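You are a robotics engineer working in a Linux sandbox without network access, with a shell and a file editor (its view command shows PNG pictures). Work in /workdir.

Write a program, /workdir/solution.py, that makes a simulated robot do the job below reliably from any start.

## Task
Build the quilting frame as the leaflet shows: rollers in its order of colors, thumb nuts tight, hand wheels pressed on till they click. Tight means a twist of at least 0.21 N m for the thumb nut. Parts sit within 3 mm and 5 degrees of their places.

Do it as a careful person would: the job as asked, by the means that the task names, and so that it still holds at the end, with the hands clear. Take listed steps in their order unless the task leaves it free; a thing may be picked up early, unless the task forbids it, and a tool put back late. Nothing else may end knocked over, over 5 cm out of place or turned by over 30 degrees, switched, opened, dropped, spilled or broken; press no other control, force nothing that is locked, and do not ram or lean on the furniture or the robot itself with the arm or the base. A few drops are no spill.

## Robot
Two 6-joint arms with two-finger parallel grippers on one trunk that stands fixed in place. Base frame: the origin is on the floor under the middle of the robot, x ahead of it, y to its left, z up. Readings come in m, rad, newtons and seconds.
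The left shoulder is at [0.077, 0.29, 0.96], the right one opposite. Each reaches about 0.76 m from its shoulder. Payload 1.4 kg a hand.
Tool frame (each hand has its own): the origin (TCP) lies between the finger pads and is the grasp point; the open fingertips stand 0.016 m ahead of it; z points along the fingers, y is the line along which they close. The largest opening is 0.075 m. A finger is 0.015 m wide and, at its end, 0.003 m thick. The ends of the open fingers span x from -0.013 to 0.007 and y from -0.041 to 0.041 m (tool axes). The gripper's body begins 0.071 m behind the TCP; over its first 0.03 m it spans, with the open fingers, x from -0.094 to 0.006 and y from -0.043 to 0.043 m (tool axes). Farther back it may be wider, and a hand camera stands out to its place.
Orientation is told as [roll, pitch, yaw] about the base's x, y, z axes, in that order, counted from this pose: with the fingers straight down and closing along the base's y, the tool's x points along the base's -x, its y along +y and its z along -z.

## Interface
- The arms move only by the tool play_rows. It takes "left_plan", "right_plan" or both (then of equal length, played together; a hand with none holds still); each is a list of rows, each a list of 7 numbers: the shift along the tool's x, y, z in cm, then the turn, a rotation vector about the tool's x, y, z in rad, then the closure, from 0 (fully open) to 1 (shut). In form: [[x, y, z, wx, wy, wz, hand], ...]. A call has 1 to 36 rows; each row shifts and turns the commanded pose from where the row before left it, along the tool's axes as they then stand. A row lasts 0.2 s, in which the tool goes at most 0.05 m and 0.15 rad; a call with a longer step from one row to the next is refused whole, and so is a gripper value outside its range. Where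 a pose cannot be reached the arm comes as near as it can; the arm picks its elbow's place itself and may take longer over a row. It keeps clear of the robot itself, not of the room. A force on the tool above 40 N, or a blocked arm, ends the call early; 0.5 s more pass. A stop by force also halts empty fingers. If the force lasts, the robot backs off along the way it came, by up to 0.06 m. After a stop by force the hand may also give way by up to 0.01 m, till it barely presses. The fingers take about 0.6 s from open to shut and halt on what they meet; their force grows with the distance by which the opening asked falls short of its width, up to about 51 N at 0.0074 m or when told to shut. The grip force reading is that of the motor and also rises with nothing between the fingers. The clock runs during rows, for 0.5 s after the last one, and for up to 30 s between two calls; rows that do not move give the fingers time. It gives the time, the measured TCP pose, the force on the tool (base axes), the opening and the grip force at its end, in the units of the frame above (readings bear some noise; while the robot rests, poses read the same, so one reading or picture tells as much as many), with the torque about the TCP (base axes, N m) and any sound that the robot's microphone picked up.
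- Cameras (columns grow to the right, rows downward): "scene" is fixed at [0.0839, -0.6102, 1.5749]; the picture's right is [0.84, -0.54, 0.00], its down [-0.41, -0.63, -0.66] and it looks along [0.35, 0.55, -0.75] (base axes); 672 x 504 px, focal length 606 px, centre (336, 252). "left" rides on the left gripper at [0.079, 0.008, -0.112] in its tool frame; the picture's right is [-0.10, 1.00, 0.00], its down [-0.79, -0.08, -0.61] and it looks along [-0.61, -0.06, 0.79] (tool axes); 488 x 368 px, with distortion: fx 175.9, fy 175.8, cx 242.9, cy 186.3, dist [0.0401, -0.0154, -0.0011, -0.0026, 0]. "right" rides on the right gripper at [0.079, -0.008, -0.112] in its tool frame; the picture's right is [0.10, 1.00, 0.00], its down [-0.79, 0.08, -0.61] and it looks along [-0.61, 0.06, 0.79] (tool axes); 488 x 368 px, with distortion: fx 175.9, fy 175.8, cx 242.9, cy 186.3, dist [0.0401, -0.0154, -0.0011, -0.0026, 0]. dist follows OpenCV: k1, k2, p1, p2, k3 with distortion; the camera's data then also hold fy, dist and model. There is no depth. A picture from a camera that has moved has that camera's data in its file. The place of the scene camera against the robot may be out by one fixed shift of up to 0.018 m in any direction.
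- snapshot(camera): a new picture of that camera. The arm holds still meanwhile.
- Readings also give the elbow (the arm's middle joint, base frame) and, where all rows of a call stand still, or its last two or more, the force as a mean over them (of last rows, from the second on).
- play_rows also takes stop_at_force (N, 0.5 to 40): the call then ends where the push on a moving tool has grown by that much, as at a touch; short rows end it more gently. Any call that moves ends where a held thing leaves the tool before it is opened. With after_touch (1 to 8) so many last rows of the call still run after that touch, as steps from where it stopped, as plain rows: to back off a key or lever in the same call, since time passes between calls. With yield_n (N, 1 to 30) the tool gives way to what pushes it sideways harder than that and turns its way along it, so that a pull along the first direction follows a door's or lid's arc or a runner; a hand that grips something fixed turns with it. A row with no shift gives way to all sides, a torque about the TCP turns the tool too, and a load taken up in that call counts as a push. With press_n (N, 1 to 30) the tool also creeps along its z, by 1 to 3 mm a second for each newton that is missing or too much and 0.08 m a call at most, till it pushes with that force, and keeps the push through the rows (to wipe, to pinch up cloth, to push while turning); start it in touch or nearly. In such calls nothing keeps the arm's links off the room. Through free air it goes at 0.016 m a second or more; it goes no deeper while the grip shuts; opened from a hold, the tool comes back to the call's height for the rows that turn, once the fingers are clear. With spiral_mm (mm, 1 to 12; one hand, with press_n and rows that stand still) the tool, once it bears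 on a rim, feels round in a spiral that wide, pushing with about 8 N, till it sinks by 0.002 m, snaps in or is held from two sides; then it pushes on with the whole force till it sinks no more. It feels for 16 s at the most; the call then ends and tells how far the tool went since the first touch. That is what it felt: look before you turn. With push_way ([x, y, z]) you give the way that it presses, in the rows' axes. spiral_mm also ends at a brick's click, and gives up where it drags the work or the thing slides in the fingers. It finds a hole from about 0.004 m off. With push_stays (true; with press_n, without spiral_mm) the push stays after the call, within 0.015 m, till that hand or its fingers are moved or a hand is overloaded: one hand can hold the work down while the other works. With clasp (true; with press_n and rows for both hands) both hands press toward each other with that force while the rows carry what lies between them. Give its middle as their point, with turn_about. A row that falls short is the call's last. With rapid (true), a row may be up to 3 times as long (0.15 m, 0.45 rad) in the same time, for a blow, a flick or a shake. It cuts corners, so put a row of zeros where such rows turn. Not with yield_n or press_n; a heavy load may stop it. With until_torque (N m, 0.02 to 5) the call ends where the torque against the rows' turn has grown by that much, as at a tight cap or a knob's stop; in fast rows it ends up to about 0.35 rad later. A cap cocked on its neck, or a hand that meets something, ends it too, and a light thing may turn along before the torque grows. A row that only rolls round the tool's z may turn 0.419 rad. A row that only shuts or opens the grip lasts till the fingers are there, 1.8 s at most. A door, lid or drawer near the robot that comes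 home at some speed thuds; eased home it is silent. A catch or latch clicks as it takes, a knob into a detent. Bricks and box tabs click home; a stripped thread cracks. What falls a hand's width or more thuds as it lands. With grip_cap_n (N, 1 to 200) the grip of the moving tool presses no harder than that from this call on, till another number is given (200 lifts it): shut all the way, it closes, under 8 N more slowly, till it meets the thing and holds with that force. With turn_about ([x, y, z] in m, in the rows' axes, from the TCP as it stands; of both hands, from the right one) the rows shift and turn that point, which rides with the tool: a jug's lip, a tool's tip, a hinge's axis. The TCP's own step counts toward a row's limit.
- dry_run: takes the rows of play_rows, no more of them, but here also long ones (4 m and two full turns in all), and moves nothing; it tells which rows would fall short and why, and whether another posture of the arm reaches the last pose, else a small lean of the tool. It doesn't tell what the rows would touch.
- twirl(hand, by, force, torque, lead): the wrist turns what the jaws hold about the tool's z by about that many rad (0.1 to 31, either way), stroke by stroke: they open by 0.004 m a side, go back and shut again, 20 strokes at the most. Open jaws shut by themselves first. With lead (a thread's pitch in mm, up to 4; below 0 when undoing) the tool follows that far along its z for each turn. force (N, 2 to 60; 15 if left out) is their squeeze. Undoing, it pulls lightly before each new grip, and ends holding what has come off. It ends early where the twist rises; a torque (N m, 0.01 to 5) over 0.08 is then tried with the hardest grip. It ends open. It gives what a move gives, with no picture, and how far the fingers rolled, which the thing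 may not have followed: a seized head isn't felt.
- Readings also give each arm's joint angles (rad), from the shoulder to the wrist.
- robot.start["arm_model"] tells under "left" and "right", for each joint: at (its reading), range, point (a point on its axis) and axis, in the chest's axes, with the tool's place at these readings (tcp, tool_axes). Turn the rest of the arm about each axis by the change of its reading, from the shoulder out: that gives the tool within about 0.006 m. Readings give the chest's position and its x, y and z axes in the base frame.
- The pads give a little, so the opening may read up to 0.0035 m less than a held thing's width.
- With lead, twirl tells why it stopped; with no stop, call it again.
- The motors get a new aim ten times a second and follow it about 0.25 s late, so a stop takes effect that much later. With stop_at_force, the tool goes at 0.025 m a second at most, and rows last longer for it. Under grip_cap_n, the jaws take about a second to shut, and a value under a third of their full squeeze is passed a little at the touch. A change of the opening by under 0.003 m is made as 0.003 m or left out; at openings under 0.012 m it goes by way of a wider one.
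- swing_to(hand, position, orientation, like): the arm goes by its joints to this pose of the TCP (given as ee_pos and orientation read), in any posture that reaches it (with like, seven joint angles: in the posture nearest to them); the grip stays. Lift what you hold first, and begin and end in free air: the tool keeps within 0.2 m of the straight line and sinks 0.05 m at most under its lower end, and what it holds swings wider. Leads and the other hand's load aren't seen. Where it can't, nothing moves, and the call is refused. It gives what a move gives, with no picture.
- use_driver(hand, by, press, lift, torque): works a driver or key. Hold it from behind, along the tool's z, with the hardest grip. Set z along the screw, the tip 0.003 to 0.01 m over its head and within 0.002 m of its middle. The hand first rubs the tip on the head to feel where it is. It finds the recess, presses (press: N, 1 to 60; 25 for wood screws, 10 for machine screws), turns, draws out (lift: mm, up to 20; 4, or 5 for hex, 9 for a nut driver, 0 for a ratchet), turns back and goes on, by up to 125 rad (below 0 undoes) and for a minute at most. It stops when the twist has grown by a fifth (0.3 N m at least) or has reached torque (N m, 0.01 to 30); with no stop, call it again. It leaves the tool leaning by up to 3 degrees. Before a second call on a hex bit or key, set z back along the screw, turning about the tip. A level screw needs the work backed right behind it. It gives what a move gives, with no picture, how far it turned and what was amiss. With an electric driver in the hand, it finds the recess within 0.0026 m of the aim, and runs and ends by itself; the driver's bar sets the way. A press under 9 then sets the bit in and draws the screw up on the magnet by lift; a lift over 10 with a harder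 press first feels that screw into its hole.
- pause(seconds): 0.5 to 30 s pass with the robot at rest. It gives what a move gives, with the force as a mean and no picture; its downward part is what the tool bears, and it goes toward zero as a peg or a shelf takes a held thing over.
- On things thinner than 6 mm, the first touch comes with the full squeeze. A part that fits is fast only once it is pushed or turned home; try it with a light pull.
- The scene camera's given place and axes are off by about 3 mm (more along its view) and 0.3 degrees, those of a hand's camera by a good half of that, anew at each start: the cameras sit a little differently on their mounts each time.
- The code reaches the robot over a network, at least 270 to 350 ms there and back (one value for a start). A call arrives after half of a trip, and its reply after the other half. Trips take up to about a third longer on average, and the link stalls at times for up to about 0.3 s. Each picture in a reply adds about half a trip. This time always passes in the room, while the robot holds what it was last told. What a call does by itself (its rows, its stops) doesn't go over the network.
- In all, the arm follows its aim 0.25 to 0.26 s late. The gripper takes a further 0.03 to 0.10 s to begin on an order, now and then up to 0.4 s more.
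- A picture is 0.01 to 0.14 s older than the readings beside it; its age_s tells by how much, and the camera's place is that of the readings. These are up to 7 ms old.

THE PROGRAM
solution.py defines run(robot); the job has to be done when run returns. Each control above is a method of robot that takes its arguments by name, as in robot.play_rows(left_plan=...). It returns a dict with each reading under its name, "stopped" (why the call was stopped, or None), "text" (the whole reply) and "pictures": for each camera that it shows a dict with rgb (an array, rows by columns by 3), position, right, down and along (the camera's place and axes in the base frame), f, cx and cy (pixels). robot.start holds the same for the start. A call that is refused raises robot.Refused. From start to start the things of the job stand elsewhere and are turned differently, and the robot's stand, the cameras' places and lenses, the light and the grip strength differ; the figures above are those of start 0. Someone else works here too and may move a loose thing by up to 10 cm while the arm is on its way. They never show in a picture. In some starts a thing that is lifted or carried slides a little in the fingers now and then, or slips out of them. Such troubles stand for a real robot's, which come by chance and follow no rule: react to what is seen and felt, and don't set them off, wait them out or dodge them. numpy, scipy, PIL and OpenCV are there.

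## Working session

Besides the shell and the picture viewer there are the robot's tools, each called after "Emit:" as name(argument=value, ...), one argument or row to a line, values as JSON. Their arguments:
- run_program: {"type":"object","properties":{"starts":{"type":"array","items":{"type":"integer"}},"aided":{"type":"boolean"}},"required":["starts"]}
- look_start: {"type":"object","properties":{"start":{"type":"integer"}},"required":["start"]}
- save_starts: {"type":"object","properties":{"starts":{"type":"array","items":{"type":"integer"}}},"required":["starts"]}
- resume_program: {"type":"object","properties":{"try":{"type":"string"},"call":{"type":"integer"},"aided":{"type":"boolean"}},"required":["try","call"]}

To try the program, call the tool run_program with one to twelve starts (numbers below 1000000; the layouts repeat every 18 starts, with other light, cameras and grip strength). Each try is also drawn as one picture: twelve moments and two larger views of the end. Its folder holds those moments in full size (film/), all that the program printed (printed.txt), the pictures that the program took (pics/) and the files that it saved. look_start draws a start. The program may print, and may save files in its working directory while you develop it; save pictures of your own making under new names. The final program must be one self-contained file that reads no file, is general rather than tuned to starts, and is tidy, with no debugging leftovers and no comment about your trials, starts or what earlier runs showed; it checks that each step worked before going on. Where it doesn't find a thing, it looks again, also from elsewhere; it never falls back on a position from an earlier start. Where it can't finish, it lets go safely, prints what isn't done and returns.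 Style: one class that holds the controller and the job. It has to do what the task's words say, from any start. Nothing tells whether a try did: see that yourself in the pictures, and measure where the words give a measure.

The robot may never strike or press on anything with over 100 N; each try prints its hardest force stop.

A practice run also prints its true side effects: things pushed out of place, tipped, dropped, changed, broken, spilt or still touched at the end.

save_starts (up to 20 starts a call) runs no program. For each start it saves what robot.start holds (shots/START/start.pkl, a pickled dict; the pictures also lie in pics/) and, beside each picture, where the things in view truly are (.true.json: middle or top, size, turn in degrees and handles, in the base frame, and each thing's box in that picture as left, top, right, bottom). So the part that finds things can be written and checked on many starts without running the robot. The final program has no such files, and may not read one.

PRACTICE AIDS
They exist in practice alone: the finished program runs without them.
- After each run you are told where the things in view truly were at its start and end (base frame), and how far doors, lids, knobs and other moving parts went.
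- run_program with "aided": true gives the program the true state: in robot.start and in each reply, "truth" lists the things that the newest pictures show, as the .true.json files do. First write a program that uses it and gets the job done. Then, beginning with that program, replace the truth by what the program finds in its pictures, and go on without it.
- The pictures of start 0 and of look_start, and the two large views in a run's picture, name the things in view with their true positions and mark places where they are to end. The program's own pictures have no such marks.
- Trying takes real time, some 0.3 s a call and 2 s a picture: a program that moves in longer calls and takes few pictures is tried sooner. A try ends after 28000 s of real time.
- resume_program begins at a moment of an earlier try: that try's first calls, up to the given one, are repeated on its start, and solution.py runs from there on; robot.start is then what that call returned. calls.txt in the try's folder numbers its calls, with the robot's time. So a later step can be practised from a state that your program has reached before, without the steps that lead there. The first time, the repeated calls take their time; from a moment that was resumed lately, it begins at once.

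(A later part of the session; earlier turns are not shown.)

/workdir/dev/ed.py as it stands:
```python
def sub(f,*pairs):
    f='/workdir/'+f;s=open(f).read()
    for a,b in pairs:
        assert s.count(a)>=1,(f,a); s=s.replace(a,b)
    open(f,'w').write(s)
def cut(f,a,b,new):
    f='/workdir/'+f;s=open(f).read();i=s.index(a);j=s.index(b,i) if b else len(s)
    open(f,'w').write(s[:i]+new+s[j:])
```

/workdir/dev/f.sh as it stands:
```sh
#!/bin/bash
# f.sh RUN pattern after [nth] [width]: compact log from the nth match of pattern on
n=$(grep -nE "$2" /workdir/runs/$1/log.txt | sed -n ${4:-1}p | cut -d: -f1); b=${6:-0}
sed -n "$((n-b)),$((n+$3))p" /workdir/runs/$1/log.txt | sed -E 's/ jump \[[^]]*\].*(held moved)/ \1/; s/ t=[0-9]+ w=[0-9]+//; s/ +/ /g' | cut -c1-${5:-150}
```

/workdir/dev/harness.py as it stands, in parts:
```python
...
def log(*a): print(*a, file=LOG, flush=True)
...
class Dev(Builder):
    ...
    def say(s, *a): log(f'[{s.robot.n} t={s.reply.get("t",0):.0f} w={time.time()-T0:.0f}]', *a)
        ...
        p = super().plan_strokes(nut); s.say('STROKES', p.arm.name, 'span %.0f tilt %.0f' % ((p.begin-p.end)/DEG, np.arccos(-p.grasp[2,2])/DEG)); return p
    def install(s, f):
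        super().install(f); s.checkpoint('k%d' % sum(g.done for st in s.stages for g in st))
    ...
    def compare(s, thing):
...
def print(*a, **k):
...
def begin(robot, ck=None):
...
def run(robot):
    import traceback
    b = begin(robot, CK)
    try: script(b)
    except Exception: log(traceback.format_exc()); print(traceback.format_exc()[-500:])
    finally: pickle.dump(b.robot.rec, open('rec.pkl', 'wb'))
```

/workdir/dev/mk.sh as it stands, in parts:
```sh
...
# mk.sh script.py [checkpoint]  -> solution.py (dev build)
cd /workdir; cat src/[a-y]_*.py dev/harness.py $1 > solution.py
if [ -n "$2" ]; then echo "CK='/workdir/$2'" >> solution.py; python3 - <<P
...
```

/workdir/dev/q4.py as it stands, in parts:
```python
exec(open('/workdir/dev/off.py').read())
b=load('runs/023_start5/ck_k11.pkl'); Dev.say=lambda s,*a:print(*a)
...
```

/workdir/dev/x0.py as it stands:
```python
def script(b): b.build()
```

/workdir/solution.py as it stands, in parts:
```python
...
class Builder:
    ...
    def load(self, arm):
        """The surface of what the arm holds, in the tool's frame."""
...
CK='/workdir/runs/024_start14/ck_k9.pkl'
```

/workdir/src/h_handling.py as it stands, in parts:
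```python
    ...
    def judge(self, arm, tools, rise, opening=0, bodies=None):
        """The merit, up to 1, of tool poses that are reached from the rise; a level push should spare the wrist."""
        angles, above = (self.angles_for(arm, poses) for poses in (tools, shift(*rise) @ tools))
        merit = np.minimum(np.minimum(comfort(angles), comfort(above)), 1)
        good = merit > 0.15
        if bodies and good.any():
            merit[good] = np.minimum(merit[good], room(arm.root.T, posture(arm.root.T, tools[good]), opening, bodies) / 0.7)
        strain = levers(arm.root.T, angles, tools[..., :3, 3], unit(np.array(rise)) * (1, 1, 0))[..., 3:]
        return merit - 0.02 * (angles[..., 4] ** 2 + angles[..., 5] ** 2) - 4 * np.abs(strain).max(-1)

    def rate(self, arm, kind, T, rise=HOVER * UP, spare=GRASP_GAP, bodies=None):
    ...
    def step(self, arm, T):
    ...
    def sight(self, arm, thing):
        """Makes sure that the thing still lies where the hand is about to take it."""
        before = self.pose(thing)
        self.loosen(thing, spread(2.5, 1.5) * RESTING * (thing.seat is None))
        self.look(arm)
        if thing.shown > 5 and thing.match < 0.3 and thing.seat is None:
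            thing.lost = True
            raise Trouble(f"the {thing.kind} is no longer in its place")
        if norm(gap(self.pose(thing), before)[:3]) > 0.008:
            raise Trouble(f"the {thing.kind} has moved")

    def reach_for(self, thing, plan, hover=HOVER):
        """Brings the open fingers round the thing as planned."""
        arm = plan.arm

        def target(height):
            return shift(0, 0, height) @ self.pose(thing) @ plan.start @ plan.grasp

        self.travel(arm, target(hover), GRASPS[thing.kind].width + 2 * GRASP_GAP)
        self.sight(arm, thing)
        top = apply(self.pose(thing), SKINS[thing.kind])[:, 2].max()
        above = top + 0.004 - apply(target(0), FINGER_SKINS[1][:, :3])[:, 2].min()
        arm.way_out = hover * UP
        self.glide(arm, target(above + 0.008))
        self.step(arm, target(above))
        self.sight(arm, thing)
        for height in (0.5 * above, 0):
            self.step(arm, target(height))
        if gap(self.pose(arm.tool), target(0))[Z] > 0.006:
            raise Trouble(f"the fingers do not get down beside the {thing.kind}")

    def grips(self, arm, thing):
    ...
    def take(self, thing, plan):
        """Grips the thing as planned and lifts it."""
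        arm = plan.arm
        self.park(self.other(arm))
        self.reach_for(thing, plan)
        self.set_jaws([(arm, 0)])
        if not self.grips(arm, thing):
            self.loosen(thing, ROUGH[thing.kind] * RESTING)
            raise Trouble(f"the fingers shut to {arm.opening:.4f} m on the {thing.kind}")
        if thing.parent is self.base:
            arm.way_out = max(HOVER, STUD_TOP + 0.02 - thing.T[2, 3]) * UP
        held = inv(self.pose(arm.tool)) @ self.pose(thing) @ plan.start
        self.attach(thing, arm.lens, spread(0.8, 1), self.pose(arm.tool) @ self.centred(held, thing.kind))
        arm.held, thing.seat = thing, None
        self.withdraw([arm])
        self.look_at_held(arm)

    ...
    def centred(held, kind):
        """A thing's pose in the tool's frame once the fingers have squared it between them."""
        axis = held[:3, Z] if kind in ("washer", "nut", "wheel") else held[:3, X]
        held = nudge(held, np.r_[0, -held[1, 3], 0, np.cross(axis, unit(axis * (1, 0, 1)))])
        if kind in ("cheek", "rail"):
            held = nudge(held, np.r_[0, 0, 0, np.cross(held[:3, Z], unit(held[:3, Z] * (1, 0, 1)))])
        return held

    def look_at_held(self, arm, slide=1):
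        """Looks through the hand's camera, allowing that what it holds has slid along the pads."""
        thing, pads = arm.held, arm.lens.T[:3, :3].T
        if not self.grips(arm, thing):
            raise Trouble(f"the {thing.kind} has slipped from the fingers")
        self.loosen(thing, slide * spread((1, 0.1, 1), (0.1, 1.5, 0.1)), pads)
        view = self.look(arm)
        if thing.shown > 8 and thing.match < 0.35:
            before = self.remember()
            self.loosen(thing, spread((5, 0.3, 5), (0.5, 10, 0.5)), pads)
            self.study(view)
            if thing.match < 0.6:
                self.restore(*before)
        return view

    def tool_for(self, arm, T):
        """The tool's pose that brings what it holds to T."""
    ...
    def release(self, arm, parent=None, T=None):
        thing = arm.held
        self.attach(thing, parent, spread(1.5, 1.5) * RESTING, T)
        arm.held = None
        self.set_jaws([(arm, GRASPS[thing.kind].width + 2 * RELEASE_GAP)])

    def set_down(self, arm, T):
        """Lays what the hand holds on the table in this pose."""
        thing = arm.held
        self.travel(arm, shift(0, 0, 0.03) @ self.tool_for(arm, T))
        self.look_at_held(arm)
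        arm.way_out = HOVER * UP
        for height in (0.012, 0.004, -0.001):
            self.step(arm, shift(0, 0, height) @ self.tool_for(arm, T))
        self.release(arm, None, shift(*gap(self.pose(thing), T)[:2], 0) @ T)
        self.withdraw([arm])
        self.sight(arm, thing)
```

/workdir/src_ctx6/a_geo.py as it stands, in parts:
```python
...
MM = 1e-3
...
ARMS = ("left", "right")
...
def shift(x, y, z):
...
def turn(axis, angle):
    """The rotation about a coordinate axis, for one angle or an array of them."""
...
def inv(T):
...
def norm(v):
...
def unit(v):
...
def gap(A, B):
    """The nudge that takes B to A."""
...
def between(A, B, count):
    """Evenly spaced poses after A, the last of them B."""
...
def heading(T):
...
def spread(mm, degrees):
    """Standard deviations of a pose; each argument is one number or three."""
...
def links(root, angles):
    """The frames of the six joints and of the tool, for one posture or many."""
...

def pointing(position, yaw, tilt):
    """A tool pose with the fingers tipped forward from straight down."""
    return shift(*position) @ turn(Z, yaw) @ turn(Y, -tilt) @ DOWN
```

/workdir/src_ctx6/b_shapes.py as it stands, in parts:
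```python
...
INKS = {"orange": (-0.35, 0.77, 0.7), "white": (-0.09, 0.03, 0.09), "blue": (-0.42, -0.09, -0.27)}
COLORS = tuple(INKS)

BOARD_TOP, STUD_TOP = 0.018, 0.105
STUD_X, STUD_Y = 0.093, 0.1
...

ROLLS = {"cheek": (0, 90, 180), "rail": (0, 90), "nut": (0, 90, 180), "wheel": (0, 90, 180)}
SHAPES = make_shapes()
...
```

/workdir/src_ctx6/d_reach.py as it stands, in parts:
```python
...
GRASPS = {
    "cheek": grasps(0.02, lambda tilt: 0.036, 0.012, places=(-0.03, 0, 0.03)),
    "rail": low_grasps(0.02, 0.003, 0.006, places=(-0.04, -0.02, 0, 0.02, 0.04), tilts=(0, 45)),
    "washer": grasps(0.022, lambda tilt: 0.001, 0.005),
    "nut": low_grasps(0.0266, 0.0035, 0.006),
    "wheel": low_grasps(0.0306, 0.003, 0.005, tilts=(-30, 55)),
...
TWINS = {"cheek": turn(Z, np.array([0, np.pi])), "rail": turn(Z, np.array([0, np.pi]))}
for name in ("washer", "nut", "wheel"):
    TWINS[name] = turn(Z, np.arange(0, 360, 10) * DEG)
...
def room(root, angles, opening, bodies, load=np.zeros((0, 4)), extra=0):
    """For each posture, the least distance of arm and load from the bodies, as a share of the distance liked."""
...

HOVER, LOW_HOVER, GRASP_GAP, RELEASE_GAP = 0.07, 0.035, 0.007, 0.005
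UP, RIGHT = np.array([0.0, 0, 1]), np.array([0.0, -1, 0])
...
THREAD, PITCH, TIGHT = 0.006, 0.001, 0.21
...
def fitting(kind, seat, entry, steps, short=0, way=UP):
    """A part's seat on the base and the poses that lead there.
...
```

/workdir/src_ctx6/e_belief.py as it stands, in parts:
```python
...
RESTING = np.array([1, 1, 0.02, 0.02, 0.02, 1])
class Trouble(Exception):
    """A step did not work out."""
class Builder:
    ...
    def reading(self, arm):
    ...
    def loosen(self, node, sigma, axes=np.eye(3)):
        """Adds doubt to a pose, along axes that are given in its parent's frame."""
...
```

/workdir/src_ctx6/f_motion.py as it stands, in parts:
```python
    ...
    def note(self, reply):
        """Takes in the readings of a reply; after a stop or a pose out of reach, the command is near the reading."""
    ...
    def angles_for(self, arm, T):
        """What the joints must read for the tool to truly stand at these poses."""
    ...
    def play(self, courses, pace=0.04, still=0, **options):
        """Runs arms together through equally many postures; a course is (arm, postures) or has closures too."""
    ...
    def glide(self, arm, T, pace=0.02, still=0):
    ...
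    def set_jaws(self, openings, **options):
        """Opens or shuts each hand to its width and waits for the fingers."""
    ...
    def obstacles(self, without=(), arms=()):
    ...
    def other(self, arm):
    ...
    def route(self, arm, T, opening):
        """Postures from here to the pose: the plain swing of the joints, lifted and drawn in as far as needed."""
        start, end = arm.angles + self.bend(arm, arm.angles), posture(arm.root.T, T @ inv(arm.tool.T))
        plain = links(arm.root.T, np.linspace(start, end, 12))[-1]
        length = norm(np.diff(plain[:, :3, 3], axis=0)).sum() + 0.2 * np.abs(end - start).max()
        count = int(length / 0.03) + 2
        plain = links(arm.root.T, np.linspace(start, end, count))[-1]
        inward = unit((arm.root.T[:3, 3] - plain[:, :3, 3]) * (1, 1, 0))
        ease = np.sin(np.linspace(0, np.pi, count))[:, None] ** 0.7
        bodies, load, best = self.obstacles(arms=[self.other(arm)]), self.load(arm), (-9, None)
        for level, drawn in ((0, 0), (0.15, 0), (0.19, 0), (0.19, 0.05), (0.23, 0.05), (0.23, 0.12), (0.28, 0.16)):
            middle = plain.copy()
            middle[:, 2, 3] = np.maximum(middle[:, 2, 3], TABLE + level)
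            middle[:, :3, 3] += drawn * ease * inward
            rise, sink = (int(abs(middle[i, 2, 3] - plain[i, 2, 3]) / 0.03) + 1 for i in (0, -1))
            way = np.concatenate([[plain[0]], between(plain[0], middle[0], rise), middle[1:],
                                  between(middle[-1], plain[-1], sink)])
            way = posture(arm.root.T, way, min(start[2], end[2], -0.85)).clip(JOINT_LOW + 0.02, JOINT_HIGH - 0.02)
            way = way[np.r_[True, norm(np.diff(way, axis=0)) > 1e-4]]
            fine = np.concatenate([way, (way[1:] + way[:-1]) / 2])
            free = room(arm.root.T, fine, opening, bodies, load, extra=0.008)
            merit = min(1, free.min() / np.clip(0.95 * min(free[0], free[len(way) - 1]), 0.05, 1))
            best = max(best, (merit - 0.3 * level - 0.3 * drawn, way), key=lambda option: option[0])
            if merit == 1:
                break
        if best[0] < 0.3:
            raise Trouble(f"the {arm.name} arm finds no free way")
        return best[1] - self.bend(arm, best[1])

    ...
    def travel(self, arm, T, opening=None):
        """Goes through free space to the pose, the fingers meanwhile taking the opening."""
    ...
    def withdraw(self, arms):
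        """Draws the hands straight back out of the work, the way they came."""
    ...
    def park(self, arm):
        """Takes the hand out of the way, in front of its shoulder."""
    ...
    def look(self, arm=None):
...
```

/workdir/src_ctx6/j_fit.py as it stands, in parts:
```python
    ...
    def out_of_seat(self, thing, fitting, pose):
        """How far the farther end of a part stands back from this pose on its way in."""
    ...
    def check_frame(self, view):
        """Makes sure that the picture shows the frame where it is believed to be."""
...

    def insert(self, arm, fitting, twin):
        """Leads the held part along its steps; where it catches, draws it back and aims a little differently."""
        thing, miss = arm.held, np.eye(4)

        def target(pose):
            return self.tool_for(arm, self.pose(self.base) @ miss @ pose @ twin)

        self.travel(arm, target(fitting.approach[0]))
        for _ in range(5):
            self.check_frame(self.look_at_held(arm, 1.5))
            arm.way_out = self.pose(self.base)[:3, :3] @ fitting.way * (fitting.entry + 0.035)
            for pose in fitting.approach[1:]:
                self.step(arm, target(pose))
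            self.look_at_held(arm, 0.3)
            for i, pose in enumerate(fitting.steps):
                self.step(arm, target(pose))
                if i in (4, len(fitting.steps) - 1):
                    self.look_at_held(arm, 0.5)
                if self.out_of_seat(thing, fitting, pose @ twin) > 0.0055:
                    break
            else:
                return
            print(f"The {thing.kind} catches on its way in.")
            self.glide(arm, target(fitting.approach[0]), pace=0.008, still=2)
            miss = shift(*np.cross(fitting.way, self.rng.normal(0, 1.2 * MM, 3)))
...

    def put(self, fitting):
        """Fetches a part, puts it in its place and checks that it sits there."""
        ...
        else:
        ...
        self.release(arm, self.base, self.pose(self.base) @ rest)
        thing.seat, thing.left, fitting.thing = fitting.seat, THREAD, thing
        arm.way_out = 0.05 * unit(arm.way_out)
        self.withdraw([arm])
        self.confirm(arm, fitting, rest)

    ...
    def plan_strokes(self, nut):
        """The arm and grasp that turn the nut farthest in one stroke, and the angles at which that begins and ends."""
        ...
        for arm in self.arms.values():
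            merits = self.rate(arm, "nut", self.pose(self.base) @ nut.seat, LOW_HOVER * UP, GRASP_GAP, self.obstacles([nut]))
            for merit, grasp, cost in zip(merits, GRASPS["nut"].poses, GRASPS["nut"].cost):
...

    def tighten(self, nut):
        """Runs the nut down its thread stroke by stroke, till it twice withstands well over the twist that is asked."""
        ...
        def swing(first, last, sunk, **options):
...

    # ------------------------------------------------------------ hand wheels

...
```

```bash
cd /workdir && python3 - <<'E'
import sys; sys.path.insert(0,'dev')
from ed import *
# ways along the pads
sub('src/a_geo.py',('''def pointing(position''','''def along_pads(T, way):
    """The direction nearest to the way in which the open fingers of a tool pose slip on or off a thing."""
    return unit(way - T[:3, Y] * (T[:3, Y] @ way))


def pointing(position'''))
sub('src/h_handling.py',
('''        arm = plan.arm

        def target(height):
            return shift(0, 0, height) @ self.pose(thing) @ plan.start @ plan.grasp
''','''        arm, way = plan.arm, along_pads(self.pose(thing) @ plan.start @ plan.grasp, UP)

        def target(height):
            return shift(*way * height / way[Z]) @ self.pose(thing) @ plan.start @ plan.grasp
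'''),
('''        arm.way_out = hover * UP
''','''        arm.way_out = hover * way
'''),
('''        if thing.parent is self.base:
            arm.way_out = max(HOVER, STUD_TOP + 0.02 - thing.T[2, 3]) * UP
''','''        arm.way_out = max(HOVER, (STUD_TOP + 0.02 - thing.T[2, 3]) * (thing.parent is self.base)) * UP
'''),
('''        arm.held = None
        self.set_jaws([(arm, GRASPS[thing.kind].width + 2 * RELEASE_GAP)])
''','''        arm.held, arm.way_out = None, 0.05 * along_pads(self.pose(arm.tool), arm.way_out)
        self.set_jaws([(arm, GRASPS[thing.kind].width + 2 * RELEASE_GAP)])
        self.withdraw([arm])
'''),
('''        self.release(arm, None, shift(*gap(self.pose(thing), T)[:2], 0) @ T)
        self.withdraw([arm])
''','''        self.release(arm, None, shift(*gap(self.pose(thing), T)[:2], 0) @ T)
'''),
('''        if norm(gap(self.pose(thing), before)[:3]) > 0.008:
''','''        if norm(gap(self.pose(thing), before)[:3]) > 0.008 and thing.seat is None:
'''),
('''        return merit - 0.02 * (angles[..., 4] ** 2 + angles[..., 5] ** 2) - 4 * np.abs(strain).max(-1)
''','''        askew = tools[..., :3, Y] @ unit(np.array(rise))
        return merit - 0.02 * (angles[..., 4] ** 2 + angles[..., 5] ** 2) - 4 * np.abs(strain).max(-1) - 0.2 * askew ** 2
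'''),
('''        if thing.shown > 8 and thing.match < 0.35:
''','''        if thing.shown > 8 and thing.match < 0.35 and slide > 1:
'''))
sub('src/f_motion.py',
('''            fine = np.concatenate([way, (way[1:] + way[:-1]) / 2])
            free = room(arm.root.T, fine, opening, bodies, load, extra=0.008)
            merit = min(1, free.min() / np.clip(0.95 * min(free[0], free[len(way) - 1]), 0.05, 1))
''','''            fine = (np.repeat(way, 2, 0)[1:] + np.repeat(way, 2, 0)[:-1]) / 2
            free = room(arm.root.T, fine, opening, bodies, load, extra=0.008)
            gone = np.r_[0, norm(np.diff(links(arm.root.T, fine)[-1][:, :3, 3], axis=0)).cumsum()] / 0.2
            wanted = np.minimum(np.minimum(free[0] + gone, free[-1] + gone[-1] - gone) - 0.05, 1)
            merit = min(1, 1 + np.min((free - wanted) / wanted.clip(0.3)))
'''))
cut('src/j_fit.py','    def insert(self','    def put(self','''    def feel_in(self, arm, way):
        """Lets the held part feel its way onto a stud or a journal whose tip it bears on."""
        push = self.reading(arm)[:3, :3].T @ -way
        self.note(self.robot.play_rows(**{arm.name + "_plan": [[0] * 6 + [1]] * 3}, press_n=4, spiral_mm=6,
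                                       push_way=push.tolist()))
        arm.command, arm.trips, arm.bias = self.reading(arm), 0, np.zeros(6)
        self.look_at_held(arm)

    def insert(self, arm, fitting, twin):
        """Leads the held part along its steps; where it catches, feels for the way in or aims a little differently."""
        thing, miss = arm.held, np.eye(4)

        def target(pose):
            return self.tool_for(arm, self.pose(self.base) @ miss @ pose @ twin)

        self.travel(arm, target(fitting.approach[0]))
        for _ in range(5):
            self.check_frame(self.look_at_held(arm, 1.5))
            way = self.pose(self.base)[:3, :3] @ fitting.way
            arm.way_out = way * (fitting.entry + 0.035)
            for pose in fitting.approach[1:]:
                self.step(arm, target(pose))
            self.look_at_held(arm, 0.3)
            for i, pose in enumerate(fitting.steps):
                self.step(arm, target(pose))
                if i in (4, len(fitting.steps) - 1):
                    self.look_at_held(arm, 0.5)
                if self.out_of_seat(thing, fitting, pose @ twin) > 0.0055:
                    break
            else:
                return
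            print(f"The {thing.kind} catches on its way in.")
            if thing.kind in ROUND:
                self.feel_in(arm, way)
                if self.out_of_seat(thing, fitting, fitting.steps[-1] @ twin) < 0.0055:
                    return
            self.glide(arm, target(fitting.approach[0]), pace=0.008, still=2)
            miss = shift(*np.cross(fitting.way, self.rng.normal(0, 1.2 * MM, 3)))
        raise Trouble(f"the {thing.kind} does not go in")

''')
sub('src/j_fit.py',('''        thing.seat, thing.left, fitting.thing = fitting.seat, THREAD, thing
        arm.way_out = 0.05 * unit(arm.way_out)
        self.withdraw([arm])
''','''        thing.seat, thing.left, fitting.thing = fitting.seat, THREAD, thing
'''))
cut('src/j_fit.py','    def tighten(self','    # ------------------------------------------------------------ hand wheels','''    def swing(self, nut, plan, first, last, drag=(0, 0, 0), **options):
        """Turns the hand about the nut from one angle to another, and meanwhile shifts it by the drag."""
        count = int(abs(last - first) / 0.13) + 1
        axis = self.pose(self.base) @ shift(*nut.T[:3, 3])
        tools = between(axis, shift(*drag) @ axis, count) @ turn(Z, np.linspace(first, last, count + 1)[1:]) @ plan.grasp
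        self.play([(plan.arm, self.angles_for(plan.arm, tools) + plan.arm.bias)], still=1, **options)

    def stroke(self, nut, plan, drag):
        """Grips the nut, turns it as far as the hand or the nut will go and lets go; gives the angle and if it stalled."""
        arm, base = plan.arm, self.pose(self.base)
        self.set_jaws([(arm, 0)])
        if not self.grips(arm, nut):
            raise Trouble("the fingers miss a nut")
        held = inv(self.pose(arm.tool)) @ self.pose(nut)
        ahead = nut.left - (plan.begin - plan.end) / (2 * np.pi) * PITCH
        self.swing(nut, plan, plan.begin, plan.end, drag - MM * UP, pace=0.04 if ahead > 0.4 * PITCH else 0.01,
                   until_torque=1.7 * TIGHT)
        stalled, moved = "torque" in (self.reply["stopped"] or ""), gap(self.pose(arm.tool) @ held, self.pose(nut))
        turned = (0.5 - heading(inv(self.pose(nut)) @ self.pose(arm.tool) @ held)) % (2 * np.pi) - 0.5
        nut.left -= turned / (2 * np.pi) * PITCH
        nut.T[2, 3] = nut.seat[2, 3] + max(nut.left, 0)
        self.base.T = shift(*0.5 * moved[:2], 0) @ base
        self.loosen(self.base, spread(1.2, 0.5) * RESTING)
        self.say("  stroke turned %.2f left %.2f" % (turned, nut.left * 1e3), stalled, self.reply[arm.name + "_wrist_torque"], "drag", drag * 1e3, "moved", moved[:3] * 1e3)  # DEV
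        self.set_jaws([(arm, GRASPS["nut"].width + 2 * TURNING_GAP)])
        return turned, stalled

    def tighten(self, nut):
        """Runs the nut down its thread till it twice withstands well over the twist that is asked.

        The loose frame creeps under the strokes, so each is aimed afresh and draws it back toward where it stood.
        """
        plan = self.plan_strokes(nut)
        arm, stalls, nut.left = plan.arm, 0, max(nut.left, 0)
        self.park(self.other(arm))
        self.reach_for(nut, plan, LOW_HOVER)
        anchor, pull = self.pose(nut)[:3, 3], np.zeros(3)
        while nut.left > -THREAD:
            crept = (self.pose(nut)[:3, 3] - anchor) * (1, 1, 0)
            pull = np.clip(pull - 0.25 * crept, -0.004, 0.004)
            turned, stalled = self.stroke(nut, plan, np.clip(pull - 0.5 * crept, -0.006, 0.006))
            stalls = stalls + 1 if stalled and turned < 0.7 else int(stalled)
            if stalls == 2:
                break
            self.swing(nut, plan, plan.begin - turned, plan.begin)
            self.check_frame(self.look(arm))
            self.step(arm, self.pose(nut) @ plan.start @ plan.grasp)
        self.withdraw([arm])
        self.check_frame(self.look(arm))
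        if stalls < 2 or nut.left > 2 * PITCH:
            raise Trouble("a nut does not go down its thread")

''')
sub('src/j_fit.py',('LOW_HOVER * UP, GRASP_GAP, self.obstacles([nut])','LOW_HOVER * UP, TURNING_GAP, self.obstacles([nut])'))
sub('src/d_reach.py',('HOVER, LOW_HOVER, GRASP_GAP, RELEASE_GAP = 0.07, 0.035, 0.007, 0.005','HOVER, LOW_HOVER = 0.07, 0.035\nGRASP_GAP, RELEASE_GAP, TURNING_GAP = 0.007, 0.005, 0.009'),
('''for name in ("washer", "nut", "wheel"):''','''for name in ROUND:'''))
sub('src/b_shapes.py',('COLORS = tuple(INKS)\n','COLORS = tuple(INKS)\nROUND = ("washer", "nut", "wheel")\n'),('"cheek": (0, 90, 180)','"cheek": (0, 90)'))
sub('src/h_handling.py',('if kind in ("washer", "nut", "wheel") else','if kind in ROUND else'))
sub('dev/harness.py',("    def install(s, f):","""    def stroke(s, nut, plan, drag):
        s.compare(s.base); return super().stroke(nut, plan, drag)
    def feel_in(s, arm, way):
        super().feel_in(arm, way); s.say('FEEL', (inv(s.pose(s.base)) @ s.pose(arm.held))[:3,3]*1e3, [v for k, v in s.reply.items() if 'first touch' in k])
    def install(s, f):"""))
E
ls runs/024_start0/ck_k1*; dev/mk.sh dev/x0.py
```

```text
runs/024_start0/ck_k1.pkl
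runs/024_start0/ck_k10.pkl
runs/024_start0/ck_k11.pkl
```

```bash
cd /workdir && cat > dev/mk.sh <<'E'
#!/bin/bash
# mk.sh script.py [checkpoint ...]  -> solution.py (dev build); the checkpoint is picked by the robot's time
cd /workdir; cat src/[a-y]_*.py dev/harness.py $1 > solution.py; shift
python3 - "$@" <<P
import pickle,numpy,sys
cks={}
for f in sys.argv[1:]:
    n,st=pickle.load(open(f,'rb')); print(f,'call',n); cks['/workdir/'+f]=(st['reply']['t'],list(st['reply']['left_ee_pos']))
open('solution.py','a').write('CK=%r\n'%cks)
P
python3 -m py_compile solution.py
E
python3 - <<'E'
import sys; sys.path.insert(0,'/workdir/dev')
from ed import *
sub('dev/harness.py',("    b = begin(robot, CK)\n","    b = begin(robot, min(CK, key=lambda f: abs(CK[f][0] - robot.start.get('t', robot.start['pictures'] and 0 or 0))) if len(CK) > 1 else next(iter(CK), None))\n"))
E
python3 - <<'E'
import pickle
rec=pickle.load(open('/workdir/runs/024_start0/rec.pkl','rb'))
print([(n,name,list(r.keys())) for n,name,kw,r in rec if n in (396,)])
print([r['text'] for n,name,kw,r in rec if n in (396,)])
E
dev/mk.sh dev/x0.py runs/024_start0/ck_k11.pkl runs/024_start13/ck_k11.pkl
```

```text
[(396, 'snapshot', ['stopped', 'text', 'taken', 'truth'])]
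['taken']
runs/024_start0/ck_k11.pkl call 396
runs/024_start13/ck_k11.pkl call 410
```

```bash
cd /workdir && python3 - <<'E'
import sys; sys.path.insert(0,'/workdir/dev')
from ed import *
cut('dev/harness.py',"    b = begin(robot, min(CK","    try: script(b)","""    def miss(f):
        st = pickle.load(open(f, 'rb'))[1]; s = robot.start
        if 'left_ee_pos' in s: return sum(norm(np.subtract(s[n + '_ee_pos'], st['reply'][n + '_ee_pos'])) for n in ARMS)
        return min([norm((links(a.foot, a.angles)[-1] @ a.mount)[:3, 3] - s['pictures'][n]['position']) for n, a in st['arms'].items() if n in s['pictures']] + [0.002])
    ck = min(CK, key=miss) if CK else None; log('CK', ck)
    b = begin(robot, ck)
""")
E
dev/mk.sh dev/x0.py runs/024_start0/ck_k11.pkl runs/024_start13/ck_k11.pkl
```

```text
runs/024_start0/ck_k11.pkl call 396
runs/024_start13/ck_k11.pkl call 410
```

Emit:
resume_program(
  try="024_start0",
  call=396,
  aided=true,
)

```text
start 0: the program ran to its end; ended at 3285 s after 1048 calls; force stops 0; side effects: none; picture: runs/026_start0/film.png
truly, at the start (base frame, m): frame base middle [0.548, -0.017, 0.792], turned -86.0 degrees; side cheek middle [0.537, -0.19, 0.767], turned -87.0 degrees; cap rail middle [0.533, -0.309, 0.747], turned -87.0 degrees; side cheek middle [0.545, -0.259, 0.767], turned -86.0 degrees; cap rail middle [0.507, -0.365, 0.747], turned -95.0 degrees; orange roller middle [0.551, 0.154, 0.76], turned -89.0 degrees; white roller middle [0.551, 0.258, 0.76], turned -89.0 degrees; blue roller middle [0.551, 0.206, 0.76], turned -89.0 degrees; washer middle [0.492, 0.433, 0.756], turned -6.0 degrees; washer middle [0.546, 0.427, 0.756], turned -6.0 degrees; washer middle [0.6, 0.421, 0.756],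 turned -6.0 degrees; washer middle [0.653, 0.415, 0.756], turned -6.0 degrees; hand wheel middle [0.418, 0.333, 0.749], turned 0.0 degrees; hand wheel middle [0.572, 0.337, 0.749], turned 7.0 degrees; hand wheel middle [0.691, 0.352, 0.749], turned 23.0 degrees; thumb nut middle [0.481, -0.429, 0.748], turned -30.0 degrees
truly, at the end (base frame, m): frame base middle [0.548, -0.014, 0.792], turned -86.0 degrees; side cheek middle [0.541, 0.086, 0.785], turned -85.0 degrees; cap rail middle [0.555, -0.113, 0.82], turned -86.0 degrees; side cheek middle [0.554, -0.114, 0.785], turned -86.0 degrees; cap rail middle [0.54, 0.086, 0.82], turned -85.0 degrees; orange roller middle [0.49, -0.025, 0.806], turned 4.0 degrees; white roller middle [0.548, -0.02, 0.806], turned 4.0 degrees; blue roller middle [0.606, -0.016, 0.806], turned 4.0 degrees; washer middle [0.462, -0.119, 0.828], turned -17.0 degrees; washer middle [0.449, 0.08, 0.828], turned -46.0 degrees; hand wheel middle [0.498, -0.138, 0.806], turned 4.0 degrees; hand wheel middle [0.613, -0.129, 0.806], turned 3.0 degrees; hand wheel middle [0.556, -0.134, 0.806], turned -176.0 degrees; thumb nut middle [0.634, 0.092, 0.837], turned 12.0 degrees; thumb nut middle [0.448, 0.079, 0.837], turned 52.0 degrees; thumb nut middle [0.462, -0.12, 0.837], turned 24.0 degrees
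Mishap: the fingers miss a nut.
Mishap: the nut is no longer in its place.
Mishap: the left arm finds no free way.
Mishap: the left arm finds no free way.
Mishap: the left arm finds no free way.
Mishap: the left arm finds no free way.
Mishap: the left arm finds no free way.
Mishap: the left arm finds no free way.
Mishap: the left arm finds no free way.
Mishap: the left arm finds no free way.
The wheel catches on its way in.
Mishap: the left arm finds no free way.
Mishap: the left arm finds no free way.
Mishap: the left arm finds no free way.
Mishap: the left arm finds no free way.
Mishap: the left arm finds no free way.
Mishap: the left arm finds no free way.
The wheel catches on its way in.
The quilting frame is built.
```

View /workdir/runs/026_start0/film.png

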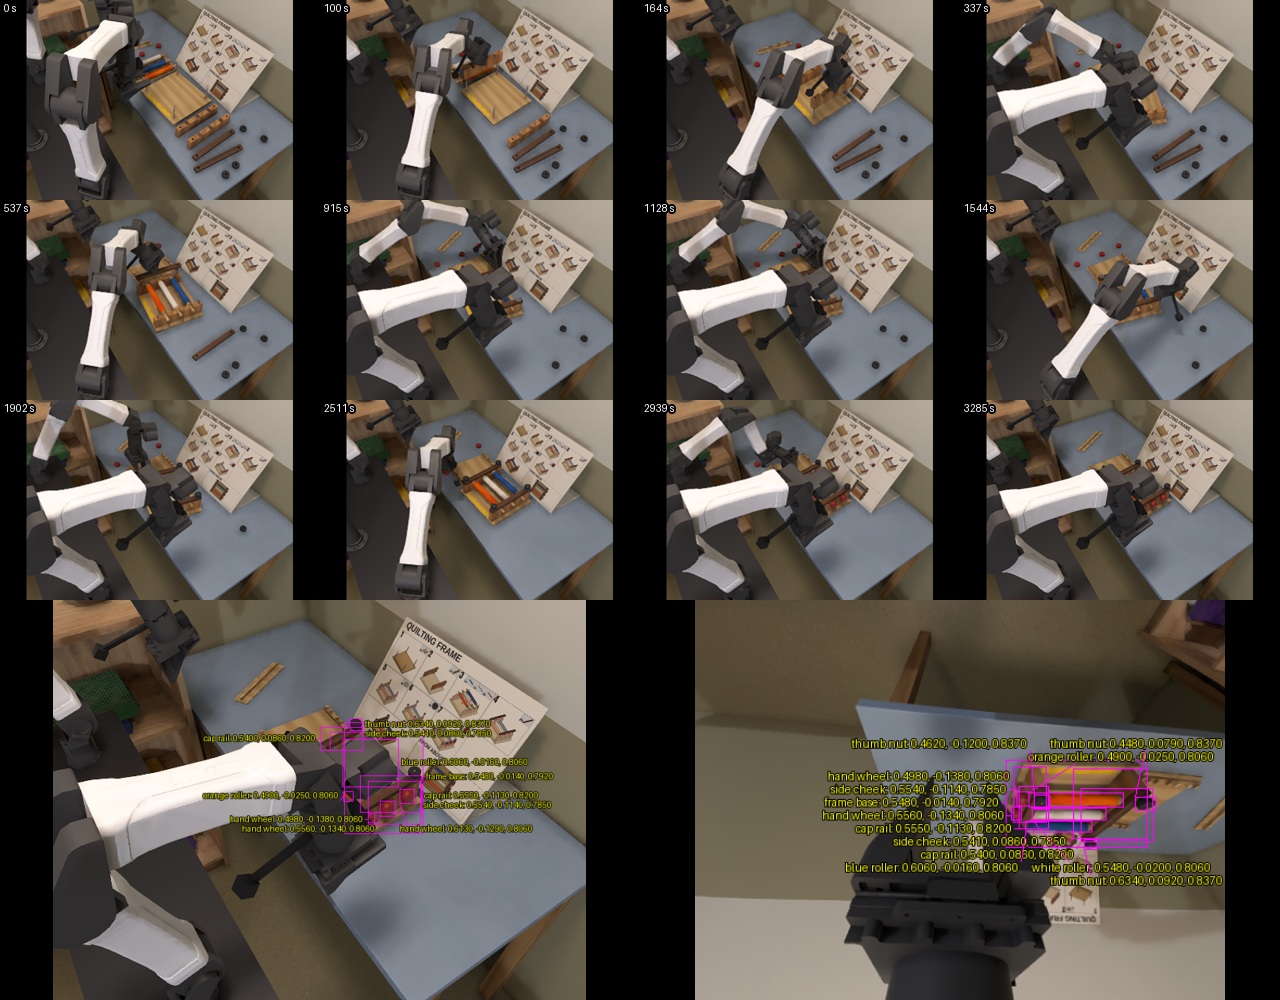

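```bash
cd /workdir; grep -E "STROKES|stroke|PRINT|CHECKPOINT|SLIDE|SEATED|!!" runs/026_start0/log.txt | sed -E 's/ w=[0-9]+//; s/ +/ /g; s/stroke turned//; s/play_rows stopped in//' | cut -c1-125 | awk '!/left [0-9-]/ || NR%2==0 || /True/' | head -120
```

```text
[423 t=871] SEATED nut out -1.3 match 0.29 shown 46
[423 t=871] STROKES left span 110 tilt 55
[439 t=915]  1.89 left 5.40 False [-0.24, 0.19, 0.13] drag [-2.124 -1.91 0. ] moved [-2.576 0.825 -8.942]
[451 t=943]  1.89 left 4.80 False [-0.01, 0.25, 0.06] drag [-6. -5.284 0. ] moved [ -9.542 1.849 -12.897]
[463 t=971]  1.88 left 4.20 False [-0.05, 0.25, 0.11] drag [-6. -4.543 0. ] moved [ -7.791 2.518 -17.527]
[475 t=1000]  1.89 left 3.60 False [0.04, 0.07, 0.08] drag [-6. -2.222 0. ] moved [-14.387 4.025 -18.387]
PRINT Mishap: the fingers miss a nut.
[483 t=1015] STROKES left span 100 tilt 55
[498 t=1046]  1.69 left 3.06 False [-0.05, 0.49, 0.17] drag [-2.399 -2.238 0. ] moved [ 6.67 3.306 -1.733]
[510 t=1073]  1.70 left 2.52 False [-0.45, 0.37, 0.13] drag [-6. -4.15 0. ] moved [-0.933 -1.235 -0.355]
[522 t=1100]  1.69 left 1.99 False [-0.17, 0.56, 0.15] drag [-6. -6. 0.] moved [ 2.515 -2.275 -1.686]
[534 t=1128]  1.69 left 1.45 False [-0.17, 0.58, 0.12] drag [-6. -5.46 0. ] moved [ 1.505 0.389 -1.346]
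[546 t=1155]  1.69 left 0.91 False [-0.03, 0.35, 0.17] drag [-6. -6. 0.] moved [ 1.478 1.257 -1.39 ]
[558 t=1185]  1.69 left 0.37 False [0.14, 0.57, 0.17] drag [-6. -6. 0.] moved [-1.368 -0.654 -1.042]
[570 t=1217]  1.71 left -0.17 False [0.1, 0.36, 0.12] drag [-6. -6. 0.] moved [-2.992 0.808 -3.352]
[582 t=1250]  1.71 left -0.71 False [-0.02, 0.32, 0.12] drag [-6. -6. 0.] moved [-2.515 -0.243 -7.047]
[594 t=1283]  1.70 left -1.25 False [-0.01, 0.35, 0.08] drag [-6. -6. 0.] moved [-2.474 1.778 -4.604]
[606 t=1316]  1.70 left -1.79 False [0.07, 0.3, 0.26] drag [-6. -6. 0.] moved [-0.606 1.145 -1.173]
 !! 612  row 8 (left hand): the torque grew by the amount asked; the commanded pose is now the measured one {}
[612 t=1330]  0.39 left -1.86 True [0.08, -0.2, -0.06] drag [-6. -6. 0.] moved [-0.043 0.263 -1.061]
 !! 618  row 6 (left hand): the torque grew by the amount asked; the commanded pose is now the measured one {}
[618 t=1340]  0.17 left -1.88 True [-0.16, -0.41, -0.52] drag [-6. -6. 0.] moved [-0.155 -1.142 -0.757]
[621 t=1343] CHECKPOINT k12
[648 t=1397] SEATED nut out 0.1 match 0.73 shown 48
[648 t=1397] STROKES right span 120 tilt 45
[657 t=1417]  2.07 left 5.67 False [-0.04, 0.34, 0.08] drag [0. 0. 0.] moved [ 2.613 2.44 -0.133]
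[669 t=1446]  2.07 left 5.01 False [-0.17, 0.1, 0.07] drag [-2.418 0.101 0. ] moved [-1.147 1.535 -0.814]
[681 t=1475]  2.07 left 4.35 False [-0.24, 0.26, 0.08] drag [-3.763 0.316 0. ] moved [-0.547 1.76 -0.543]
[693 t=1505]  2.08 left 3.69 False [-0.26, 0.39, 0.09] drag [-4.678 0.908 0. ] moved [-0.715 0.545 -0.426]
[705 t=1534]  2.10 left 3.03 False [0.01, -0.05, 0.12] drag [-2.55 3.483 0. ] moved [-2.526 1.3 -1.188]
[717 t=1564]  2.09 left 2.36 False [-0.11, 0.25, 0.04] drag [0.778 6. 0. ] moved [ 5.917 5.04 -0.333]
[729 t=1593]  2.08 left 1.70 False [-0.24, 0.08, 0.09] drag [-4.467 4.245 0. ] moved [-0.281 1.803 -0.497]
[741 t=1623]  2.10 left 1.04 False [0.1, -0.13, 0.04] drag [-5.058 4.549 0. ] moved [-4.408 -0.968 -0.444]
[753 t=1656]  2.08 left 0.37 False [-0.01, 0.24, 0.09] drag [0.044 6. 0. ] moved [ 1.23 2.481 -0.557]
 !! 765  row 17 (right hand): the torque grew by the amount asked; the commanded pose is now the measured one {}
[765 t=1690]  0.96 left -0.11 True [0.15, -0.11, -0.05] drag [0.598 5.809 0. ] moved [-0.553 -0.504 -0.797]
 !! 771  row 5 (right hand): the torque grew by the amount asked; the commanded pose is now the measured one {}
[771 t=1700]  0.19 left -0.14 True [0.26, -0.41, -0.43] drag [1.179 5.853 0. ] moved [ 1.566 0.416 -0.405]
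[774 t=1704] CHECKPOINT k13
[800 t=1753] SEATED nut out 0.1 match 0.47 shown 39
[800 t=1753] STROKES left span 230 tilt 0
[816 t=1806]  3.99 left 4.73 False [-0.34, -0.26, 0.06] drag [-1.735 -0.62 0. ] moved [ 0.985 0.472 -0.807]
[828 t=1848]  3.98 left 3.46 False [-0.36, -0.03, 0.08] drag [-4.383 -2.14 0. ] moved [ 0.432 -0.189 -1.511]
[840 t=1889]  3.98 left 2.20 False [-0.37, -0.3, 0.08] drag [-5.311 -3.089 0. ] moved [-2.035 -0.626 -0.905]
[852 t=1930]  3.99 left 0.93 False [-0.39, -0.31, 0.09] drag [-2.175 -2.038 0. ] moved [ 0.579 -0.254 -1.094]
 !! 866  row 11 (left hand): the torque grew by the amount asked; the commanded pose is now the measured one {}
[866 t=1983]  2.91 left -0.17 True [0.12, 0.29, -0.09] drag [-1.061 -1.601 0. ] moved [ 1.594 3.152 -0.052]
 !! 872  row 3 (left hand): the torque grew by the amount asked; the commanded pose is now the measured one {}
[872 t=1996]  0.05 left -0.18 True [0.12, 0.33, -0.35] drag [-1.524 -2.095 0. ] moved [ 1.591 0.29 -0.267]
[875 t=2000] CHECKPOINT k14
PRINT Mishap: the nut is no longer in its place.
[882 t=2020] CHECKPOINT lost882
[914 t=2084] SEATED nut out -0.4 match 0.56 shown 38
[914 t=2084] STROKES right span 230 tilt 0
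[929 t=2132]  3.99 left 4.73 False [0.1, -0.33, 0.07] drag [-0.173 0.14 0. ] moved [ 0.24 2.516 -1.013]
[941 t=2172]  3.99 left 3.46 False [0.11, -0.46, 0.08] drag [ 0.374 -1.007 0. ] moved [-0.06 1.523 -1.183]
[953 t=2213]  3.98 left 2.19 False [0.09, -0.54, 0.06] drag [ 0.39 -1.545 0. ] moved [-0.051 0.47 -1.124]
[965 t=2254]  3.98 left 0.92 False [-0.21, -0.07, 0.04] drag [ 0.506 -2.333 0. ] moved [-0.06 -0.67 -1.267]
 !! 978  row 34 (right hand): the torque grew by the amount asked; the commanded pose is now the measured one {}
[978 t=2304]  2.10 left -0.05 True [-0.04, -0.01, -0.01] drag [ 0.305 -2.464 0. ] moved [-1.147 0.736 -0.461]
 !! 984  row 4 (right hand): the torque grew by the amount asked; the commanded pose is now the measured one {}
[984 t=2315]  0.06 left -0.06 True [-0.27, 0.27, -0.43] drag [ 0.472 -2.5 0. ] moved [-1.227 3.207 0.189]
[987 t=2319] CHECKPOINT k15
[987 t=2319] SLIDE (array([ 0.548, -0.019]), 4) [0.39]
PRINT Mishap: the left arm finds no free way.
PRINT Mishap: the left arm finds no free way.
PRINT Mishap: the left arm finds no free way.
 !! 1117 play_rows None {'heard': 'snap'}
[1123 t=2607] SEATED wheel out 0.0 match 0.50 shown 38
[1123 t=2607] CHECKPOINT k16
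PRINT Mishap: the left arm finds no free way.
PRINT Mishap: the left arm finds no free way.
PRINT Mishap: the left arm finds no free way.
PRINT Mishap: the left arm finds no free way.
PRINT Mishap: the left arm finds no free way.
PRINT The wheel catches on its way in.
 !! 1262  row 3 (right hand): it sank and bears again, or is held from two sides; the commanded pose is now the measured one 
 !! 1270 play_rows None {'heard': 'snap'}
[1276 t=2925] SEATED wheel out 0.0 match 0.49 shown 37
[1276 t=2925] CHECKPOINT k17
PRINT Mishap: the left arm finds no free way.
PRINT Mishap: the left arm finds no free way.
PRINT Mishap: the left arm finds no free way.
PRINT Mishap: the left arm finds no free way.
PRINT Mishap: the left arm finds no free way.
PRINT Mishap: the left arm finds no free way.
PRINT The wheel catches on its way in.
 !! 1432  row 3 (right hand): it sank and bears again, or is held from two sides; the commanded pose is now the measured one 
 !! 1436 play_rows None {'heard': 'snap'}
[1442 t=3269] SEATED wheel out -0.5 match 0.55 shown 39
[1442 t=3269] CHECKPOINT k18
PRINT The quilting frame is built.
```

```bash
cd /workdir && dev/f.sh 026_start0 'STROKES' 44 1 175; grep CHECKPOINT runs/026_start0/log.txt
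```

```text
[423] STROKES left span 110 tilt 55
[426] look 426 left jump [-0.124 0.352 0.401 0.142 0.057 -0.022] bl8/55 ch6/17 ra5/63 cr9/100 st0/86 wh8/39 wh9/25 nu8/40 wa6/20
[428] steer l err [-1.4 -0.9 -3.1 -0.2 0.6 -0.4] F [-1.8, 1.5, 0.4] z 127.8
[429] look 429 left jump [ 0.318 0.271 0.209 0.008 -0.046 0.079] bl8/98 ch6/24 ra6/69 cr9/69 wh6/18 st0/77 wh8/35 wh9/24 nu8/29 wa5/22
[430] steer l err [-0.8 -0.9 1.9 -0.3 0.2 -0.2] F [3.7, -2.9, 1.8] z 124.0
[431] steer l err [ 0.8 -1.9 -1.3 -0.4 -0.1 -0.2] F [-1.3, 1.0, 0.9] z 112.1
[431] truth base belief-true [-0.2 -2.3 -0.1] yaw -8.8 [0.495, -0.034, 0.792] -99.0 0 [0.74, 0.845]
[432] jaws [('l', 0, 0.0262, 51.0)]
[433] stroke turned 1.89 left 5.70 False [0.18, 0.34, 0.15] drag [0. 0. 0.] moved [ 0.026 4.6 -6.262]
[434] jaws [('l', 0.0446, 0.0446, 0.1)]
[436] look 436 left jump [-0.41 -0.232 0.089 -0.091 -0.001 0.041] ba9/4 bl9/110 ch5/34 ra6/69 wh6/29 st0/73 wh8/14 wh8/15 nu8/26 wa7/19
[437] steer l err [ 0.2 -1.8 1.1 -0.3 0. 0.1] F [-8.1, 6.3, 0.2] z 114.2
[437] truth base belief-true [-1.3 -2.7 -0. ] yaw -9.4 [0.498, -0.03, 0.792] -99.0 0 [0.74, 0.845]
[438] jaws [('l', 0, 0.0254, 51.5)]
[439] stroke turned 1.89 left 5.40 False [-0.24, 0.19, 0.13] drag [-2.124 -1.91 0. ] moved [-2.576 0.825 -8.942]
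[440] jaws [('l', 0.0446, 0.0442, 0.1)]
[442] look 442 left jump [-0.342 -0.249 -0.083 -0.056 -0.034 -0.014] bl9/110 ch5/31 ra7/69 wh6/31 st0/69 wh8/11 wh9/13 nu8/25 wa7/18
[443] steer l err [-2.2 -2.7 1.2 0.1 0.1 -0.1] F [-7.1, 4.6, -0.1] z 114.0
[443] truth base belief-true [-1.8 -3.2 -0. ] yaw -10.3 [0.501, -0.026, 0.792] -100.0 0 [0.74, 0.845]
[444] jaws [('l', 0, 0.0267, 50.8)]
[445] stroke turned 1.88 left 5.10 False [-0.05, 0.3, 0.08] drag [-5.756 -3.858 0. ] moved [ -8.914 1.872 -15.008]
[446] jaws [('l', 0.0446, 0.0446, 0.3)]
[448] look 448 left jump [-0.6 0.128 -0.816 0.105 -0.048 -0.002] bl4/106 ch2/31 ra7/70 wh2/36 st0/61 wh8/10 wh9/13 nu8/28 wa6/19
[449] steer l err [-0.2 -0.6 -1.7 -0. 0.2 -0.1] F [-8.3, 5.3, -0.5] z 110.8
[449] truth base belief-true [-4.6 -4. -0. ] yaw -10.7 [0.503, -0.024, 0.792] -101.0 0 [0.74, 0.845]
[450] jaws [('l', 0, 0.0266, 50.7)]
[451] stroke turned 1.89 left 4.80 False [-0.01, 0.25, 0.06] drag [-6. -5.284 0. ] moved [ -9.542 1.849 -12.897]
[452] jaws [('l', 0.0446, 0.0446, 1.0)]
[454] look 454 left jump [-0.224 0.368 -0.186 0.038 -0.026 -0.059] bl7/108 ch1/34 ra6/70 wh5/30 st0/65 wh7/12 wh9/15 nu4/26 wa6/19
[455] steer l err [-0.3 -1. -1.6 0.1 0.2 -0.2] F [-7.8, 7.1, 0.5] z 110.6
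[455] truth base belief-true [-4.7 -4.3 -0. ] yaw -11.1 [0.501, -0.024, 0.792] -100.0 0 [0.74, 0.845]
[456] jaws [('l', 0, 0.0269, 50.9)]
[457] stroke turned 1.87 left 4.50 False [-0.15, 0.45, 0.09] drag [-6. -5.698 0. ] moved [ -7.36 0.853 -11.51 ]
[458] jaws [('l', 0.0446, 0.045, 0.3)]
[460] look 460 left jump [-0.4 0.279 -0.178 0.084 -0.002 -0.041] bl3/102 ch2/30 ra7/73 wh1/36 st0/63 wh9/10 wh9/13 nu7/26 wa7/19
[461] steer l err [-0.9 -0.8 -1.4 -0.1 0.2 0. ] F [-8.6, 6.7, -0.5] z 110.5
[461] truth base belief-true [-7.3 -5.2 -0. ] yaw -11.5 [0.504, -0.025, 0.792] -101.0 0 [0.74, 0.845]
[462] jaws [('l', 0, 0.0269, 50.6)]
[463] stroke turned 1.88 left 4.20 False [-0.05, 0.25, 0.11] drag [-6. -4.543 0. ] moved [ -7.791 2.518 -17.527]
[464] jaws [('l', 0.0446, 0.045, 1.4)]
[466] look 466 left jump [-0.08 0.45 0.61 -0.049 0.065 -0.033] bl7/103 ch2/32 ra6/70 wh2/31 st0/63 wh9/12 wh9/15 nu5/25 wa5/20
[467] steer l err [-0.5 -0.3 -0.3 -0.2 -0. -0. ] F [-5.5, 5.7, 0.4] z 111.3
[467] truth base belief-true [-5.8 -2.8 -0. ] yaw -11.7 [0.5, -0.029, 0.792] -100.0 0 [0.74, 0.845]
[468] jaws [('l', 0, 0.0267, 50.6)]
[469] stroke turned 1.88 left 3.90 False [-0.07, 0.19, 0.11] drag [-5.874 -3.295 0. ] moved [-10.301 2.322 -12.602]
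[621 t=1343 w=1825] CHECKPOINT k12
[774 t=1704 w=2463] CHECKPOINT k13
[875 t=2000 w=3053] CHECKPOINT k14
[882 t=2020 w=3063] CHECKPOINT lost882
[987 t=2319 w=3598] CHECKPOINT k15
[1123 t=2607 w=3937] CHECKPOINT k16
[1276 t=2925 w=4288] CHECKPOINT k17
[1442 t=3269 w=4644] CHECKPOINT k18
```

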